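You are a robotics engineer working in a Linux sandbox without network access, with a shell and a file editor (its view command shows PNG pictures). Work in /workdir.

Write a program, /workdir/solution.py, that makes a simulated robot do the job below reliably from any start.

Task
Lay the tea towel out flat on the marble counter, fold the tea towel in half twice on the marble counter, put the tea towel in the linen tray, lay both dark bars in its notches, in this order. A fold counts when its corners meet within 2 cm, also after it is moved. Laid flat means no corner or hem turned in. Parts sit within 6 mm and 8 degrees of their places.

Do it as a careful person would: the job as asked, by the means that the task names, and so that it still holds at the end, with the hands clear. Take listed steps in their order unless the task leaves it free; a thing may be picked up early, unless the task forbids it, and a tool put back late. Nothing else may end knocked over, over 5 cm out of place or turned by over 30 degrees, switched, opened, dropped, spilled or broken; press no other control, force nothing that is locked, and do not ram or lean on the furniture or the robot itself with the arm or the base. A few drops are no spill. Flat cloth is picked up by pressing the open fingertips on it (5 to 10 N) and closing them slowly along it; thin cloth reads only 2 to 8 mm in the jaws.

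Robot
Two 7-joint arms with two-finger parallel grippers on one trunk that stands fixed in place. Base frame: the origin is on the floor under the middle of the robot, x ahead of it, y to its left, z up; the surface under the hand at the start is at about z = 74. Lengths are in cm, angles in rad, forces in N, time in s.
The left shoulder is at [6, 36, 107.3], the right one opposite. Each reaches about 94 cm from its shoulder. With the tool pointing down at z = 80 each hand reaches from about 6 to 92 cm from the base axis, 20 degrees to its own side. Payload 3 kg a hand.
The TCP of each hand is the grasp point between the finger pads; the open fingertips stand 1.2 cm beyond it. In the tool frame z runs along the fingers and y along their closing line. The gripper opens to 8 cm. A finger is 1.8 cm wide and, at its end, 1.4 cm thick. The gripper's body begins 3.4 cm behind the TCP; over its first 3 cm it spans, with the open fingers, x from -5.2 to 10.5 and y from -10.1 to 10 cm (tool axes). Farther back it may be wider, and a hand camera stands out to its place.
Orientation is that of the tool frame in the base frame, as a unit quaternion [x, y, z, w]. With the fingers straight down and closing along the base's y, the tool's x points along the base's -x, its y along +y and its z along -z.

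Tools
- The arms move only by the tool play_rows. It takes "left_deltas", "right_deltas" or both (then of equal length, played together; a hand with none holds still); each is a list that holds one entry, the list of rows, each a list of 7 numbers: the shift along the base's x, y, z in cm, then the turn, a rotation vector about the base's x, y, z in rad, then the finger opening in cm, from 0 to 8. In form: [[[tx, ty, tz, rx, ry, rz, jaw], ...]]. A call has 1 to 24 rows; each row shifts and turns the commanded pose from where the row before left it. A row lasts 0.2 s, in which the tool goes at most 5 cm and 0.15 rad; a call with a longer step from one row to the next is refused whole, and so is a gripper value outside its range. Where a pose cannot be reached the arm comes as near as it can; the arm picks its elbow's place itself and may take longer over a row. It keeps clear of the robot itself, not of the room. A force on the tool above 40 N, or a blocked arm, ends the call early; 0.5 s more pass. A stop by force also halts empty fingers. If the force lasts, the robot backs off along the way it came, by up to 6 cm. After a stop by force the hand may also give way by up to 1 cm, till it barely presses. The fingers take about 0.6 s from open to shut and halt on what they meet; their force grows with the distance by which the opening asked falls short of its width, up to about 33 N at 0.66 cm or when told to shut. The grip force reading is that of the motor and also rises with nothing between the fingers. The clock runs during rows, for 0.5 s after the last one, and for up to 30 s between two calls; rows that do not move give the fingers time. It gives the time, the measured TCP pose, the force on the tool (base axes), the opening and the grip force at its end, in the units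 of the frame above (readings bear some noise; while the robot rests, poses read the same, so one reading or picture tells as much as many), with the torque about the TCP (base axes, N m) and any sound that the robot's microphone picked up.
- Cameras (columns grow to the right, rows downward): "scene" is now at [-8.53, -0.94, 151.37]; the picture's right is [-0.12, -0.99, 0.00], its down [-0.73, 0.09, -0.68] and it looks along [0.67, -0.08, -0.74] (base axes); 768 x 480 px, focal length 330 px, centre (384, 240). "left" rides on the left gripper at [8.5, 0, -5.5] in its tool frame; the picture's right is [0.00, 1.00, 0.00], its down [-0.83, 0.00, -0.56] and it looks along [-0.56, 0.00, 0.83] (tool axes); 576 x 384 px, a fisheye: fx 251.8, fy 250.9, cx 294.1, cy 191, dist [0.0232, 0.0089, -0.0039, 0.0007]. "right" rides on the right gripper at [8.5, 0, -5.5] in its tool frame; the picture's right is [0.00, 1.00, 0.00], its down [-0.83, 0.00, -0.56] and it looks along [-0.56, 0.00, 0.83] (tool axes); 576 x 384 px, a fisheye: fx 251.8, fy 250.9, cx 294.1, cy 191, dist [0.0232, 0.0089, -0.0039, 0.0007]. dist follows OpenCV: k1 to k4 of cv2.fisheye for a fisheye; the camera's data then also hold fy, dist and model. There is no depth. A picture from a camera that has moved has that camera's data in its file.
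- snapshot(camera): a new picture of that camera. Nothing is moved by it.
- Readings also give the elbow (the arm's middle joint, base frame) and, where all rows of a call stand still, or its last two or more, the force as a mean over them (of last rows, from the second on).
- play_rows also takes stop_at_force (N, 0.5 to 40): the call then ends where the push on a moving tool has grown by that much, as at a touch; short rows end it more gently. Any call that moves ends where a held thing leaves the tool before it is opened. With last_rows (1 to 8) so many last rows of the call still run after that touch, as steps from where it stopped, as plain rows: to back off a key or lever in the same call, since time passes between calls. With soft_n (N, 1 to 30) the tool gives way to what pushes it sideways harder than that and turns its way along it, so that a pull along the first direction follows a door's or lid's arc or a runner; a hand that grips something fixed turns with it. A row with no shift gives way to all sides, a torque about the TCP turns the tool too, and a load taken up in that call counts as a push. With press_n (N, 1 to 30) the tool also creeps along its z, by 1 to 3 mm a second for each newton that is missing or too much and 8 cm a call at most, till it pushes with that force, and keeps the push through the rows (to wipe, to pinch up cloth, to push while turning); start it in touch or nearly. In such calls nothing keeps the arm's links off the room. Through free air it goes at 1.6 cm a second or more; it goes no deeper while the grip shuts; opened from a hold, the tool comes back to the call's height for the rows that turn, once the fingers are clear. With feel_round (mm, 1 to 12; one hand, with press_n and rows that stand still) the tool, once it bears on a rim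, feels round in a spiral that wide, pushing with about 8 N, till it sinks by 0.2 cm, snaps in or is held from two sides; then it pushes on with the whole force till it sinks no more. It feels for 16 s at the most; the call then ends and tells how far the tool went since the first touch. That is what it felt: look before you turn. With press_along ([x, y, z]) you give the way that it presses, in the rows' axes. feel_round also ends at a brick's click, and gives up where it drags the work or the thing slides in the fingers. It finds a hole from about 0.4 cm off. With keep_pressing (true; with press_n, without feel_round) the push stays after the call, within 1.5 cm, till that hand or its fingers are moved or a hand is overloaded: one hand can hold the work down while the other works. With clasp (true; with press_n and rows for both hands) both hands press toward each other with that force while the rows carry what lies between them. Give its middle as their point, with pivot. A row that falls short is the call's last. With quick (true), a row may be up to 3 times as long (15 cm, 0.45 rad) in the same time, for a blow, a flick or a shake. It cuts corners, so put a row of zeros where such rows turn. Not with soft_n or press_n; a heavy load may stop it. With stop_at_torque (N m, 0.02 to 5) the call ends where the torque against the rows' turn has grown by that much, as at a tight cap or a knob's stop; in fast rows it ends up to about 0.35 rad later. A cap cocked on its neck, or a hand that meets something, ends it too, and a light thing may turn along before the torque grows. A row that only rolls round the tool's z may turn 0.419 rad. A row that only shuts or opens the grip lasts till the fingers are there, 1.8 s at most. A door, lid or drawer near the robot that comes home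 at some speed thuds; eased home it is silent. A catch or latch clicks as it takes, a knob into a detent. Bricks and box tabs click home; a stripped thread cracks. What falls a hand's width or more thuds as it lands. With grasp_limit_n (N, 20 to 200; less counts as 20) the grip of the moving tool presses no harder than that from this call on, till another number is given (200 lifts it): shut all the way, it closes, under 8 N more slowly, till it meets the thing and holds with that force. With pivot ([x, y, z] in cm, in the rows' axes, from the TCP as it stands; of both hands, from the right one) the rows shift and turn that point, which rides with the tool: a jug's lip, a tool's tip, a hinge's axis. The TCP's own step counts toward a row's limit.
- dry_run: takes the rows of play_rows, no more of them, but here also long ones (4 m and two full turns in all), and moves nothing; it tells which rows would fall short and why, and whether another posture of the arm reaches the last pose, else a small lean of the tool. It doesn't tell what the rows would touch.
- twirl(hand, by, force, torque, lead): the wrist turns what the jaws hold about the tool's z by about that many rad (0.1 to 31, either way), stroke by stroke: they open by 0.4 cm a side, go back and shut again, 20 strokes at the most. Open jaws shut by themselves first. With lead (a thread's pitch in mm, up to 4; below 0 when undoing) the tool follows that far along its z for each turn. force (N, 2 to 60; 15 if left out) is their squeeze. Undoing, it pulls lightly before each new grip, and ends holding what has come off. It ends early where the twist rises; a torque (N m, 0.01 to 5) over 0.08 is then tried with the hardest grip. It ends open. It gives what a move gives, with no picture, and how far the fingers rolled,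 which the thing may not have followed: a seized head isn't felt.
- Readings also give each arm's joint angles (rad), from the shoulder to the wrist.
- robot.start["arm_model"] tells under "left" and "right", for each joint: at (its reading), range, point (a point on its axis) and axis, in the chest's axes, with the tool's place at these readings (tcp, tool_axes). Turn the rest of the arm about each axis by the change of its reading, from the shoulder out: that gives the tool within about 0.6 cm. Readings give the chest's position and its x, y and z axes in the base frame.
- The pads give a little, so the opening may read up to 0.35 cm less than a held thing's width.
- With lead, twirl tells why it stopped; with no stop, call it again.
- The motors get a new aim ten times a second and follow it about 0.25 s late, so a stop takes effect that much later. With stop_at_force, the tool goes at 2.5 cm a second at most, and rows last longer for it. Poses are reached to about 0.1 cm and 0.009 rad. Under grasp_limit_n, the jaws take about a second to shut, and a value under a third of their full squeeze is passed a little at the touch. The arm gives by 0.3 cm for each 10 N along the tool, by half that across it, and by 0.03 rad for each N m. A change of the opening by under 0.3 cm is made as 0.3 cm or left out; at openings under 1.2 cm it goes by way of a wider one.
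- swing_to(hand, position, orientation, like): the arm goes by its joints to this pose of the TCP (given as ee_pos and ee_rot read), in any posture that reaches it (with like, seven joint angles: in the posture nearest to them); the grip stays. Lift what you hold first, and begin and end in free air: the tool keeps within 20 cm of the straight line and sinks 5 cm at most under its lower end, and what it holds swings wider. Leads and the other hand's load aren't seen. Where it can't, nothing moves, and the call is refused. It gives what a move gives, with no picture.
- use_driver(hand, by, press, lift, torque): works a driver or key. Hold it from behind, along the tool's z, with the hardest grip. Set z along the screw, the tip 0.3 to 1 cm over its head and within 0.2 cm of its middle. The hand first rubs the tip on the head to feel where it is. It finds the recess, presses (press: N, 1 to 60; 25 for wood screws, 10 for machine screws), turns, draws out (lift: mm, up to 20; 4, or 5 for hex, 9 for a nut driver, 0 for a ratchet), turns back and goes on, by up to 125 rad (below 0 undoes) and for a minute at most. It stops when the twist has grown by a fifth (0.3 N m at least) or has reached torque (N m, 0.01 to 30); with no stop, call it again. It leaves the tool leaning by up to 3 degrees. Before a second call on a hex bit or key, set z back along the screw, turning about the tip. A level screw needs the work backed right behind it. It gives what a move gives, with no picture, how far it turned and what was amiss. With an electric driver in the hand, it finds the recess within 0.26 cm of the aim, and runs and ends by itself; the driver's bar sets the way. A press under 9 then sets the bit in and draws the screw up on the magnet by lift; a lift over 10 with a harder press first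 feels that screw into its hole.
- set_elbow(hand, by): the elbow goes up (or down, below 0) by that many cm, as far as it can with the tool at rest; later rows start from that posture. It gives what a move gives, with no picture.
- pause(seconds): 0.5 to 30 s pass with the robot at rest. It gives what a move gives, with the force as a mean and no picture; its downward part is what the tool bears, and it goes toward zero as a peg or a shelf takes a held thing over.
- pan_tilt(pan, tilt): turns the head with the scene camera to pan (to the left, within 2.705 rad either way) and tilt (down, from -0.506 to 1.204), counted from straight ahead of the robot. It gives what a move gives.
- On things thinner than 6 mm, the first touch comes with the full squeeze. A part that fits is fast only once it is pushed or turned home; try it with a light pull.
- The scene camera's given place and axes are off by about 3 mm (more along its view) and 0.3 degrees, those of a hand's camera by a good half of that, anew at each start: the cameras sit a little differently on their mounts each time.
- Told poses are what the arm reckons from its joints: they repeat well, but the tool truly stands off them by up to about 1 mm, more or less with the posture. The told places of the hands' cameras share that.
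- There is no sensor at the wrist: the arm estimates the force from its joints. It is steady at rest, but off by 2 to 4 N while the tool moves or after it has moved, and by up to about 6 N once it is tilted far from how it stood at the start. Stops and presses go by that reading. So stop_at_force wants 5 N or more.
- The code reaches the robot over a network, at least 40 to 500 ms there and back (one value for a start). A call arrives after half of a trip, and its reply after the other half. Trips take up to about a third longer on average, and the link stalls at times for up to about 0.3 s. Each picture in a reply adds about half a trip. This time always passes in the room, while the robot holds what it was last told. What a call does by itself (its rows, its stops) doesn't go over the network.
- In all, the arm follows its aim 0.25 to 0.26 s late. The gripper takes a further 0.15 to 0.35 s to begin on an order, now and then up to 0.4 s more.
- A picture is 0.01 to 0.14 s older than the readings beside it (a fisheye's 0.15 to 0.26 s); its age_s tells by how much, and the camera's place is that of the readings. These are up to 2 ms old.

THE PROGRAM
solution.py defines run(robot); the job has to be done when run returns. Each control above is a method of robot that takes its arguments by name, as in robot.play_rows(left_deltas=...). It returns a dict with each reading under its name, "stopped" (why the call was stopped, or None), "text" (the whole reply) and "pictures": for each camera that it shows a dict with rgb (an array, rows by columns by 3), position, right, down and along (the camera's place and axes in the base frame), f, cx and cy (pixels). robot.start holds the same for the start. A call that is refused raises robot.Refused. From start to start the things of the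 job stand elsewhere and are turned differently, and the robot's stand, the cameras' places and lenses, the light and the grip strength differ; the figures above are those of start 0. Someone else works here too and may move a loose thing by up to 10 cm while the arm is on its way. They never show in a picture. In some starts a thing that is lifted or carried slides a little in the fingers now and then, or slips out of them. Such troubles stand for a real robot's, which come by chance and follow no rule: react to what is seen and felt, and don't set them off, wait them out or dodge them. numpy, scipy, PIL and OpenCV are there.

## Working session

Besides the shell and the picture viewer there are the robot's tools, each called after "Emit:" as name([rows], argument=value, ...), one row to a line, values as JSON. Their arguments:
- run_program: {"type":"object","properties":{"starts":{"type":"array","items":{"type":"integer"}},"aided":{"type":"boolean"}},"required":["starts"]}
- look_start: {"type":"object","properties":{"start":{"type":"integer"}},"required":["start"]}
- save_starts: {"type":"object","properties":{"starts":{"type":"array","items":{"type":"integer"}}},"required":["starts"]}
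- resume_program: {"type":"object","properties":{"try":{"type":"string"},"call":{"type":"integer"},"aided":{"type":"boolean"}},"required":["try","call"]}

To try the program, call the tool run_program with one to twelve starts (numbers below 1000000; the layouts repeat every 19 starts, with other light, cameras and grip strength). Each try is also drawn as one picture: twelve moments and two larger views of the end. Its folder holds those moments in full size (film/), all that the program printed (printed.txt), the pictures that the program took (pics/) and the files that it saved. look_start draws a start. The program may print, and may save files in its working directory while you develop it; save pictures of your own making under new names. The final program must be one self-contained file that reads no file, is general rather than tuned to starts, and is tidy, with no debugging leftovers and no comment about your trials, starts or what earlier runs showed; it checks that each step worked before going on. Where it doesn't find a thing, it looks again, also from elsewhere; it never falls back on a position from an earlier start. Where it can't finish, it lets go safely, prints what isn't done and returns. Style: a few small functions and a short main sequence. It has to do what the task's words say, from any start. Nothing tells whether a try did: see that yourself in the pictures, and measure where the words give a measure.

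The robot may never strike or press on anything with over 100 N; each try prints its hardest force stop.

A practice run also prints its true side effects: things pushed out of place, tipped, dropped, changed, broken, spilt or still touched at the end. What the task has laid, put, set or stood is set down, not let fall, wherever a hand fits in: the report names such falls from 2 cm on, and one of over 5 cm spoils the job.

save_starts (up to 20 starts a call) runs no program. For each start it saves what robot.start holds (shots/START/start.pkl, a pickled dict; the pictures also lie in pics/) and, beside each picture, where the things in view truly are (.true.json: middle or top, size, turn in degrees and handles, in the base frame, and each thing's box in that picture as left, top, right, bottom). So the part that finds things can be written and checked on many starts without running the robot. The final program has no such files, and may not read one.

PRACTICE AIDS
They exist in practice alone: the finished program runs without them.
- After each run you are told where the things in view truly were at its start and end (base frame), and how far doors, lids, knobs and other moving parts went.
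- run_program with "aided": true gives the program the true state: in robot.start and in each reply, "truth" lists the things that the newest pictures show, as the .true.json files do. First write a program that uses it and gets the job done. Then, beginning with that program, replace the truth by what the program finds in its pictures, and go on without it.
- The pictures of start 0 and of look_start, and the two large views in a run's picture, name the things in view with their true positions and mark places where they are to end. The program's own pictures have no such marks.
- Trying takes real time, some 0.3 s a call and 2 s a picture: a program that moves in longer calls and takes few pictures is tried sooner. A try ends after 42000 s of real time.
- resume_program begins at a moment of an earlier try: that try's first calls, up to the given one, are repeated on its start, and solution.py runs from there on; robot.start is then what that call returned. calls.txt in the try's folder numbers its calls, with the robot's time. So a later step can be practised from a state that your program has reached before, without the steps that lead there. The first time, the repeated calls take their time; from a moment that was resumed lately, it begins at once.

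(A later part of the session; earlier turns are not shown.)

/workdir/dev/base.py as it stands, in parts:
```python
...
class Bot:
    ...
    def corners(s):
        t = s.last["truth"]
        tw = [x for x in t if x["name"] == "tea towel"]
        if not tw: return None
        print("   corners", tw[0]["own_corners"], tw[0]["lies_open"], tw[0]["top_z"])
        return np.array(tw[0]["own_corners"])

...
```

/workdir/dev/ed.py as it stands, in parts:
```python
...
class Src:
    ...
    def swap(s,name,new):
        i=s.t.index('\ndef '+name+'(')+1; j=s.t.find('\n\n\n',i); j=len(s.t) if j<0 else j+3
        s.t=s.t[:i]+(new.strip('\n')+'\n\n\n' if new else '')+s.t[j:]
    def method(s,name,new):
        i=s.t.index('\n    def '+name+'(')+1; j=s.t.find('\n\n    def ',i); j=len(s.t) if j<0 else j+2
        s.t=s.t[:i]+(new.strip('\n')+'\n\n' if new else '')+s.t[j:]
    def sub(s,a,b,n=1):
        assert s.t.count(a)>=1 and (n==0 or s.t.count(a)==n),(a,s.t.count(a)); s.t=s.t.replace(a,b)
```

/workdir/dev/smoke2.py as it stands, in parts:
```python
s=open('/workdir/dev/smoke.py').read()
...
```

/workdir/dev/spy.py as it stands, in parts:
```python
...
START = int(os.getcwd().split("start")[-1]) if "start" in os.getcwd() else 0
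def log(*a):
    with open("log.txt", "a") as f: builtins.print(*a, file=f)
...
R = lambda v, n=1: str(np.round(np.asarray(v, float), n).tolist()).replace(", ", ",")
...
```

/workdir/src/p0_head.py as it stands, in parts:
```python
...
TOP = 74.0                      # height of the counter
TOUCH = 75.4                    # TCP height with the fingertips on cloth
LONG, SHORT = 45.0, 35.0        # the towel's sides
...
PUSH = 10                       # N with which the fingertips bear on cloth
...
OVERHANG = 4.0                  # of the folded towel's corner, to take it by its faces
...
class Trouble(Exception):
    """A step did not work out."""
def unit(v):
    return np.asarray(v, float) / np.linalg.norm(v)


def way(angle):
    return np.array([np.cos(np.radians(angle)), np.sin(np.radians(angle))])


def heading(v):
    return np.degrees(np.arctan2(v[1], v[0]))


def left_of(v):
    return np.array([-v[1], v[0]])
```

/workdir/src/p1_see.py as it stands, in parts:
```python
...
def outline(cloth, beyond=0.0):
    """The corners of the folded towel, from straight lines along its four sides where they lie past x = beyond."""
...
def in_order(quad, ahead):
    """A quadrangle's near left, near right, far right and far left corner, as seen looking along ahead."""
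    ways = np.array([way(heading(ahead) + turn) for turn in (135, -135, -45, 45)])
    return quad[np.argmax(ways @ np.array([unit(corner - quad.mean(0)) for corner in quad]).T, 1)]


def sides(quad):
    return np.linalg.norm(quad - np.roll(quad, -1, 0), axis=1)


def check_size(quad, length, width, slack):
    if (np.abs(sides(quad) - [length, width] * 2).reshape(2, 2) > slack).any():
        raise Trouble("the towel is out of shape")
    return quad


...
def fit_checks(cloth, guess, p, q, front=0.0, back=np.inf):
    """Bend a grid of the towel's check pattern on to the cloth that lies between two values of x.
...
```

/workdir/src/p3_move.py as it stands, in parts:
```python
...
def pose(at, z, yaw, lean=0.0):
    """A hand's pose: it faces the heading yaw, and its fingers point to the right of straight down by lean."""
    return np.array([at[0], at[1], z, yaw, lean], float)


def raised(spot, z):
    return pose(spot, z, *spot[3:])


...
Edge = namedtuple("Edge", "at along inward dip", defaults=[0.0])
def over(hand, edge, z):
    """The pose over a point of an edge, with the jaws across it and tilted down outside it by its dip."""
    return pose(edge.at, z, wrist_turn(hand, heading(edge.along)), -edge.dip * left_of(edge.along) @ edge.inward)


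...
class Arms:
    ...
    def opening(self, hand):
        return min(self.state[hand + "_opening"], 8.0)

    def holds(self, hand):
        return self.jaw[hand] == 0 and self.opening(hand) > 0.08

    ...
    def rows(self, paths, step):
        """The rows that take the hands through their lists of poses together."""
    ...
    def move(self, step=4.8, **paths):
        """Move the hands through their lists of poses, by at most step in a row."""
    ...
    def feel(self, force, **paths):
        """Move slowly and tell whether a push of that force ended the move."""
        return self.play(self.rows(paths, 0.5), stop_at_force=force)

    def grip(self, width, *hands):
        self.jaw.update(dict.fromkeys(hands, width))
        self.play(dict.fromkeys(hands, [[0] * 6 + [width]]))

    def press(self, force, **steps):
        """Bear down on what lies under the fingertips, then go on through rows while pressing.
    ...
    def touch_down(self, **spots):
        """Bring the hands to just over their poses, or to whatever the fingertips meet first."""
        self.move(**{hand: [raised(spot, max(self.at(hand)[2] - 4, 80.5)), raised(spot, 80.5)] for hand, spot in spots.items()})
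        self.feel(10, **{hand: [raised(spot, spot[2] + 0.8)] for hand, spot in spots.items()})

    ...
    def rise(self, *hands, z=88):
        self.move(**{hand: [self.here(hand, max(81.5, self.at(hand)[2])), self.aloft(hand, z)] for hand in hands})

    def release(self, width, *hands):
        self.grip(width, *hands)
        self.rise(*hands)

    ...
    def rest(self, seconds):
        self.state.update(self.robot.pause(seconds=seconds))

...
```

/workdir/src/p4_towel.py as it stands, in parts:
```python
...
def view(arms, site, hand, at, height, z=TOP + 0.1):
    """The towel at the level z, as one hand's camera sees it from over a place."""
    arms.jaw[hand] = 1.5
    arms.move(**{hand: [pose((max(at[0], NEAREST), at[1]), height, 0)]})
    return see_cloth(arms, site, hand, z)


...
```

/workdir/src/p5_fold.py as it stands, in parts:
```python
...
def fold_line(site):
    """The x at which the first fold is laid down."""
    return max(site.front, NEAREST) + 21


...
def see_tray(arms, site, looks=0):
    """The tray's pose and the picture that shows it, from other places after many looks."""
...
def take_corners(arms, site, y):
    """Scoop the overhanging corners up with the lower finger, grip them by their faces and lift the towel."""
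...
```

```bash
cd /workdir; cat dev/spy.py dev/f6.py dev/build.sh dev/ed.py dev/f2q.py dev/story.py; ls runs | tail -30
```

```text
# ---- dev wrapper
import builtins, os, sys, traceback, json
START = int(os.getcwd().split("start")[-1]) if "start" in os.getcwd() else 0
def log(*a):
    with open("log.txt", "a") as f: builtins.print(*a, file=f)
def print(*a):
    log("**", *a)
R = lambda v, n=1: str(np.round(np.asarray(v, float), n).tolist()).replace(", ", ",")
class Spy:
    def __init__(s, robot): s.r = robot; s.start = robot.start; s.Refused = robot.Refused; s.n = 0; s.seen = {}; s.truth = robot.start.get("truth")
    def __getattr__(s, name):
        def f(**k):
            r = getattr(s.r, name)(**k); s.n += 1
            who = ">".join(fr.name for fr in traceback.extract_stack()[:-1] if fr.filename == f.__code__.co_filename and fr.name not in ("run", "_run", "play", "trial", "stow_towel", "g", "pinch_corners", "<listcomp>", "<dictcomp>", "<module>"))
            line = f"{s.n} [{r.get('t', 0):.0f}] {who}"
            if name == "snapshot": line += " " + k["camera"]
            else:
                for h in HANDS:
                    if h + "_deltas" in k: line += f" {h[0].upper()}{R(r[h + '_ee_pos'])} F{np.round(r[h + '_force']).astype(int).tolist()} o{r[h + '_opening']}".replace(", ", ",")
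                if r.get("stopped"): line += " STOP " + r["stopped"][:70]
            s.truth = r.get("truth") or s.truth
            new = {}
            for t in r.get("truth") or []:
                if t["name"] == "tea towel": new["T"] = f"{t['own_corners']} {t['lies_open']} {t['top_z']}".replace(", ", ",")
                if t["name"] == "linen tray" and "centre" in t: new["Y"] = R(t["centre"] + [t["yaw"]])
                if t["name"] == "dark bar": new["B"] = (new.get("B", "") + " " + R(t["centre"] + [t["yaw"], t["tilt"]])).strip()
            for key, v in new.items():
                if v != s.seen.get(key): line += f"\n      {key} " + v
                s.seen[key] = v
            log(line)
            return r
        return f
_find = find_corners
def find_corners(cloth, limit=0.2):
    cs = _find(cloth, 0.14)
    log("   corners", [(np.round(c.at, 1).tolist(), round(heading(c.long)), round(heading(c.short)), round(float(c.misfit), 3)) for c in cs[:6]])
    return [c for c in cs if c.misfit < limit]
def spied(name, show, only=lambda caller: True):
    inner = globals()[name]
    def g(*a, **k):
        r = inner(*a, **k)
        if only(sys._getframe(1).f_code.co_name): log("   " + name, show(r, *a))
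        return r
    globals()[name] = g
P = lambda p: p and R(np.r_[p.at, p.angle], 2)
spied("in_order", lambda q, *a: f"{R(q)} sides {R(sides(q))}")
spied("find_boxes", lambda r, pic, c, box: f"{box.size} {box.bottom} " + " ".join(map(P, r)))
spied("fit_box", lambda r, *a: P(r), lambda caller: caller != "find_boxes")
spied("bar_shift", lambda r, *a: r and round(r, 2))
spied("lies_on_top", lambda r, *a: r)
spied("survey", lambda r, *a: R(r))
spied("fit_sheet", lambda r, *a: f"U {unevenness(r):.2f} std {r.misfit:.3f} flaw {r.flaw:.2f} tips {R(8.49 - np.linalg.norm(sheet_corners(r) - sheet_corners(r, 6), axis=1))} sides {R(sides(sheet_corners(r)))} quad {R(sheet_corners(r))}")
_run = globals().get("run")
def run(robot):
    try: (globals().get("trial") or _run)(Spy(robot))
    except Exception:
        log("** " + traceback.format_exc()[-400:].replace("\n", " "))
spied("fit_pack", lambda r, *a: f"std {r.misfit:.3f} flaw {r.flaw:.2f}")
TRIES, ROUNDS = 1, 7
def trial(robot):
    arms = Arms(robot)
    site = survey(arms)
    try: stow_towel(arms, site)
    except Trouble as trouble: print("Not done:", trouble)
#!/bin/bash
# build.sh [experiment]  -> solution.py ; "final" leaves the wrapper out
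cd /workdir
if [ "$1" = final ]; then cat src/p*.py > solution.py; else cat src/p*.py dev/spy.py ${1:+dev/$1.py} > solution.py; fi
python -m py_compile solution.py && wc -l solution.py
import re
class Src:
    def __init__(s,name): s.p='/workdir/src/'+name+'.py'; s.t=open(s.p).read()
    def __enter__(s): return s
    def __exit__(s,*e):
        if not e[0]: open(s.p,'w').write(s.t.rstrip('\n')+'\n')
    def swap(s,name,new):
        i=s.t.index('\ndef '+name+'(')+1; j=s.t.find('\n\n\n',i); j=len(s.t) if j<0 else j+3
        s.t=s.t[:i]+(new.strip('\n')+'\n\n\n' if new else '')+s.t[j:]
    def method(s,name,new):
        i=s.t.index('\n    def '+name+'(')+1; j=s.t.find('\n\n    def ',i); j=len(s.t) if j<0 else j+2
        s.t=s.t[:i]+(new.strip('\n')+'\n\n' if new else '')+s.t[j:]
    def sub(s,a,b,n=1):
        assert s.t.count(a)>=1 and (n==0 or s.t.count(a)==n),(a,s.t.count(a)); s.t=s.t.replace(a,b)
import sys,glob,re,numpy as np
# fold 2: opening at the grip and after the first lift, heights of the two corners there, spread at the end
for d in sorted(sum((glob.glob(f'runs/{int(r):03d}_start*') for r in sys.argv[1:]),[])):
    rows=[]
    if not glob.glob(d+'/log.txt'): continue
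    for l in open(d+'/log.txt'):
        if l[0].isdigit(): rows.append([l.strip(),rows[-1][1] if rows else None])
        elif l.startswith('      T'): rows[-1][1]=np.array(eval(l.split()[1]))
    out=''
    for i,(l,T) in enumerate(rows):
        w=l.split()[2]; o=re.findall(r' o(\S+)',l)
        sp=lambda k: max(np.linalg.norm((a-b)[:k]) for a in T for b in T)
        if re.search('fold_(end|again).*pinch>grip',w): out+=' | grip '+o[0]
        if re.search('fold_(end|again)>move',w): out+=' '+o[0]+(' z'+str(np.sort(T[:,2])[2:].tolist()) if 'pinch' in rows[i-1][0] else '')
        if re.search('fold_(end|again)>release>rise',w): out+=' -> %.1f/%.1f'%(sp(2),sp(3))
        if re.search('pat>rise',w): out+=' pat %.1f/%.1f'%(sp(2),sp(3))
        if re.search('take_corners>grip',w): out+=' clamp '+o[0]+' %.1f/%.1f'%(sp(2),sp(3))
        if re.search('lay_in_tray>release>rise',w): out+=' tray %.1f/%.1f'%(sp(2),sp(3))
        if re.search('check_stowed>view>move',w): out+=' end %.1f/%.1f'%(sp(2),sp(3))
    if out: print(d[5:],out)
import sys,re,glob,numpy as np
# one line a try: the sequence of steps with outcomes
def errs(T,k):
    d=lambda a,b: np.linalg.norm(T[a]-T[b])
    if k==1: return f'{d(0,3):.1f},{d(1,2):.1f}'
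    return f'{max(d(a,b) for a in range(4) for b in range(a)):.1f}'
sel=sys.argv[3:] 
for d in sorted(glob.glob(f'runs/{int(sys.argv[1]):03d}_start*'),key=lambda s:int(s.split('start')[1])):
    if sel and d.split('start')[1] not in sel: continue
    L=open(d+'/log.txt').read().split('\n'); T=None; out=[]; last=''; pend=None
    for i,l in enumerate(L):
        if l.startswith('      T'): T=np.array(eval(l.split()[1])); op=l.split()[2]
        elif l.startswith('**'):
            m=re.sub(r'np\.float64|array','',l[3:]); out.append('{'+(m[-70:] if 'Error' in m or 'Trouble' in m else re.sub('^[^:]*: (the )?','',m)[:int(sys.argv[2]) if len(sys.argv)>2 else 30])+'}')
        elif l.startswith('   fit_sheet'): out.append(f"U{l.split()[2]}@{n}({op})")
        elif l.startswith('   lies_on_top False'): out.append('under')
        elif l.startswith('   variant'): out.append('v'+l.split()[1])
        elif l.startswith('   bar_shift'): out.append('shift'+l.split()[1])
        elif l.startswith('   in_order') and 'overview' not in last:
            k=1 if 'see_strip' in last else 2
            out.append(f"{'strip' if k==1 else 'tray' if 'stowed' in last else 'pack'}{n}={errs(T,k)}")
        elif l[:1].isdigit():
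            n,t,who=l.split()[:3]
            if re.search(r'pinch>grip$',who):
                s=''
                for h,p,o in re.findall(r' ([LR])(\[[^]]*\]) F\S+ o([\d.]+)',l):
                    p=np.array(eval(p)); k=np.linalg.norm(T-p,axis=1).argmin(); s+=f'{h}c{k}({np.linalg.norm((T[k]-p)[:2]):.0f},{o})' if 'fold' not in who else f'{h}{o}'
                out.append(f"{n}{'tail' if 'tail' in who else ''}:{s}")
            for w,c in (('trail','~'),('lay_diagonal','△'),('lay_flat','LAY'),('square_up','SQUARE'),('pinch_flap','FLAP'),('fetch_towel','FETCH'),('draw_in','DRAW'),('fetch_bar>stroke','DRAG'),('smooth','SMOOTH'),('fold_once','F1'),('fold_end','F2'),('take_corners','CLAMP'),('take_bar','BAR')):
                if w in who and w not in last: out.append(c)
            if 'STOP' in l and 'feel' not in who: out.append(f"!{n}:{l.split('STOP')[1].split(':')[-1][:22]}")
            last=who
    print(d[9:].replace('start','s'),t,' '.join(out))
050_start65
050_start67
050_start68
050_start70
050_start72
051_start7
052_start64
052_start66
052_start69
052_start71
052_start73
052_start74
052_start75
052_start76
052_start77
052_start78
052_start79
052_start80
053_start81
053_start82
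053_start83
053_start84
053_start86
053_start87
053_start88
053_start89
053_start90
053_start91
053_start92
053_start93
```

```bash
cd /workdir; cp -r src old/src_054; cat > /tmp/e1.py <<'EOF'
import sys; sys.path.insert(0,'dev')
from ed import Src
with Src('p0_head') as s:
    s.sub("OVERHANG = 4.0                  # of the folded towel's corner, to take it by its faces","OVERHANG = 3.5                  # of the folded towel's end, to take it by its faces")
with Src('p3_move') as s:
    s.method('pinch','''
    def pinch(self, width, **edges):
        """Press the open fingertips on the cloth and close them along it, farther in if they catch nothing.

        One finger sweeps an edge inward against the other. Where an edge has no inward, both close alike.
        """
        widths, step = np.linspace(width, 1.4, round((width - 1.4) / 0.6) + 1, retstep=True)
        for beyond, dip in ((2, 0), (1.3, 2), (-0.3, 0)):
            self.jaw.update(dict.fromkeys(edges, width))
            self.touch_down(**{hand: over(hand, Edge(at + (width / 2 - beyond) * inward, along, inward, max(dip, least)), TOUCH)
                               for hand, (at, along, inward, least) in edges.items()})
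            self.press(PUSH, **{hand: [[*edge.inward * -step / 2, 0, 0, 0, 0, w] for w in widths[1:]]
                                for hand, edge in edges.items()})
            self.grip(0, *edges)
            edges = {hand: edge for hand, edge in edges.items() if not self.holds(hand)}
            if not edges:
                return
        raise Trouble("the pinch caught no cloth")
''')
    s.method('stroke','''
    def stroke(self, force, width, **paths):
        """Press the fingertips on something at the first of some poses and slide it through the others."""
        self.jaw.update(dict.fromkeys(paths, width))
        self.move(**{hand: [raised(path[0], 88)] for hand, path in paths.items()})
        self.touch_down(**{hand: path[0] for hand, path in paths.items()})
        self.press(force, **self.rows({hand: [raised(spot, self.at(hand)[2]) for spot in path[1:]]
                                       for hand, path in paths.items()}, 0.6))
        self.rise(*paths)
''')
with Src('p1_see') as s:
    s.sub('''def outline(cloth, beyond=0.0):
    """The corners of the folded towel, from straight lines along its four sides where they lie past x = beyond."""''','''def outline(cloth):
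    """The towel's corners, from straight lines along its four sides."""''')
    s.sub(" & (np.abs(across) < 3.5) & (rim[:, 0] > beyond)]"," & (np.abs(across) < 3.5)]")
    s.swap('pack_outline','''
def lengthwise(quad):
    """The way from a quadrangle's near side to its far one."""
    return unit(quad[2:].sum(0) - quad[:2].sum(0))
''')
    s.swap('fit_pack','''
def fit_pack(cloth, quad, side):
    """The pattern of the twice folded towel's top layer, whose open corner is the near left (1) or right (-1) one."""
    ways = np.array([-lengthwise(quad), side * left_of(lengthwise(quad))])
    return fit_checks(cloth, [quad.mean(0) - (LONG / 4, SHORT / 4) @ ways, *ways], *np.mgrid[2:21.7:0.4, 2:16.5:0.4])
''')
with Src('p5_fold') as s:
    s.sub("0.27 < arms.opening(\"left\") < 0.95","0.23 < arms.opening(\"left\") < 1.2")
    s.sub("    along = unit(end - start)\n","    along, end = unit(end - start), end - 0.5 * across\n")
    s.sub("for side in (side, -side, side):","for side in (side, side, -side, side):")
    s.swap('slide_to_edge','''
def see_pack(arms, site, hand, at, inward, z=TOP + 0.9):
    """A plan of the twice folded towel and its corners, as seen looking inward from its short open end."""
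    cloth = view(arms, site, hand, at, z + 24, z)
    return cloth, check_size(in_order(outline(cloth), inward), SHORT / 2, LONG / 2, (2.5, 5))


def check_folded(arms, site, side):
    """Make sure that the top layer covers the others evenly, and give the folded towel's corners."""
    cloth, quad = see_pack(arms, site, "left", (fold_line(site) - 9, site.lane - 13 * side), way(90 * side))
    top = fit_pack(cloth, quad, side)
    log("   pack", R(top.at(LONG / 2, SHORT / 2) - quad[int(side < 0)]), R(top.at(LONG / 2, 0) - quad[int(side > 0)]))
    return quad


def slide_to_edge(arms, site, quad):
    """Turn and slide the folded towel till its short open end stands out over the counter's edge; give that end's y."""
    goal, length = np.array([site.front - OVERHANG, site.lane - 9]), sides(quad)[1::2].mean()
    for _ in range(4):
        inward = lengthwise(quad)
        end, turn = quad[2:].mean(0) - length * inward, heading(inward) / 2
        if abs(end[0] - goal[0]) < 0.5 and abs(turn) < 2.5:
            return end[1]
        arms.stroke(8, 8, left=[pose(end + 11 * inward, TOUCH, turn), pose(end + 11 * inward, TOUCH, -turn),
                                pose(goal + 11 * way(0), TOUCH, -turn)])
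        _, quad = see_pack(arms, site, "left", goal + 13 * way(0), way(0))
    raise Trouble("the towel does not slide to the edge")
''')
    s.sub('def take_corners(arms, site, y):\n    """Scoop the overhanging corners up with the lower finger, grip them by their faces and lift the towel."""','def take_end(arms, site, y):\n    """Scoop the overhanging end up with the lower finger, grip it by its faces and lift the towel."""')
    s.sub("the grip missed the corners","the grip missed a layer")
    s.swap('lay_in_tray','''
def lay_in_tray(arms, tray):
    """Lower the hanging towel into the far end of the tray and lay it down toward the robot."""
    at = lambda x, z, lean=0: pose(tray.at + (x - LONG / 4) * way(tray.angle), z, tray.angle + 90, lean)
    arms.move(step=3, right=[at(23, 102)])
    arms.rest(1)
    LEAN = 20 * (START % 2)
    arms.move(step=2, right=[at(22.5, 96.5), at(20, 94), at(13, 88.5), at(7.5, 82.5), at(4.5, 80.3, LEAN * 0.8)])
    arms.feel(10, right=[at(3, 78.4, LEAN)])
    arms.release(4, "right")
''')
    s.swap('check_stowed','''
def check_stowed(arms, site, side):
    """Make sure that the towel lies neatly folded in the tray."""
    tray, _ = see_tray(arms, site)
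    cloth, quad = see_pack(arms, site, "right", tray.at - (2, 0), way(tray.angle), TOP + 1.7)
    if np.linalg.norm(quad.mean(0) - tray.at) > 3.5 or fit_pack(cloth, quad, side).misfit > 0.09:
        raise Trouble("the towel does not lie neatly in the tray")
''')
    s.sub("y = slide_to_edge(arms, site, side)","y = slide_to_edge(arms, site, check_folded(arms, site, side))")
    s.sub("take_corners(arms, site, y)\n            lay_in_tray(arms, tray, side)","take_end(arms, site, y + 1.5 * side)\n            lay_in_tray(arms, tray)")
EOF
python /tmp/e1.py && sed -i 's/take_corners/take_(corners|end)/' dev/f2q.py && sed -i "s/('take_corners','CLAMP')/('take_end','CLAMP')/" dev/story.py && dev/build.sh f6 && cat dev/smoke2.py | head -60 && timeout 500 python dev/smoke2.py 2>&1 | tail -20
```

```text
1330 solution.py
s=open('/workdir/dev/smoke.py').read()
exec(s[:s.index("for h in HANDS: arms.white")]); exec(s[s.index("def attempt"):s.index("a='016_start10")])
shake=lambda arms:None
f.pics=['/workdir/shots/10/pics/000_left']
shape=np.zeros((42,2)); shape[0]=(65,14); shape[6]=(0.5,22.5); shape[1]=(17.5,0)
sh=Sheet(lambda p,q:(np.polynomial.legendre.legvander2d(np.divide(p,22.5),np.divide(q,17.5),(6,5))@shape).squeeze(),.05,.2)
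attempt(smooth,arms,site,sh); attempt(square_up,arms,site,sh); attempt(in_place,site,sh); attempt(fold_once,arms,site,sh); attempt(lay_flat,arms,site); attempt(lay_diagonal,arms,site)
attempt(draw_in,arms,site,'left',Corner(np.array([45.,30]),way(-90),way(0),0))
cl=attempt(overview,arms,site)
attempt(spread_by_hem,arms,site,cl,sh); attempt(spread_by_corner,arms,site,cl); attempt(pinch_flap,arms,site,cl); attempt(fetch_towel,arms,site,cl); attempt(put_down,arms,site); attempt(pinch_tail,arms,site); attempt(survey,arms)
attempt(lay_in_tray,arms,Pose(np.array([73.,-37]),0),-1)
attempt(take_corners,arms,site,3.); attempt(fold_end,arms,np.array([[50.,36],[50,-9],[67.5,-9],[67.5,36]]),1)
square_up ok None
in_place ok True
fold_once ok None
lay_flat ok None
lay_diagonal ok None
draw_in ok Corner(at=array([49., 30.]), long=array([ 6.123234e-17, -1.000000e+00]), short=array([1., 0.]), misf
overview ok <__main__.Cloth object at 0x7f9425367380>
spread_by_hem ok False
spread_by_corner Trouble the towel does not trail
pinch_flap ok None
fetch_towel Trouble the towel has to come back to its place
put_down ok None
pinch_tail Trouble the towel does not trail
g ok Site(front=45.25, left=34.125, back=90.25, lane=np.float64(8.0))
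Traceback (most recent call last):
  File "/workdir/dev/smoke2.py", line 11, in <module>
    attempt(lay_in_tray,arms,Pose(np.array([73.,-37]),0),-1)
    ~~~~~~~^^^^^^^^^^^^^^^^^^^^^^^^^^^^^^^^^^^^^^^^^^^^^^^^^
  File "<string>", line 4, in attempt
TypeError: lay_in_tray() takes 2 positional arguments but 3 were given
```

```bash
cd /workdir; sed -i 's/attempt(lay_in_tray,arms,Pose(np.array(\[73.,-37\]),0),-1)/attempt(lay_in_tray,arms,Pose(np.array([73.,-37]),0)); attempt(slide_to_edge,arms,site,np.array([[50.,-9],[67.5,-9],[67.5,13.5],[50,13.5]])); attempt(check_folded,arms,site,1); attempt(check_stowed,arms,site,1)/; s/take_corners/take_end/' dev/smoke2.py
cat > dev/f8.py <<'EOF'
TRIES, ROUNDS = 1, 8
EOF
dev/build.sh f8; timeout 500 python dev/smoke2.py 2>&1 | tail -8
```

```text
1325 solution.py
pinch_tail Trouble the towel does not trail
g ok Site(front=45.25, left=34.125, back=90.25, lane=np.float64(8.0))
lay_in_tray ok None
slide_to_edge Trouble the towel is out of shape
check_folded Trouble the towel is out of shape
check_stowed Trouble the tray does not show
take_end ok None
fold_end ok True
```

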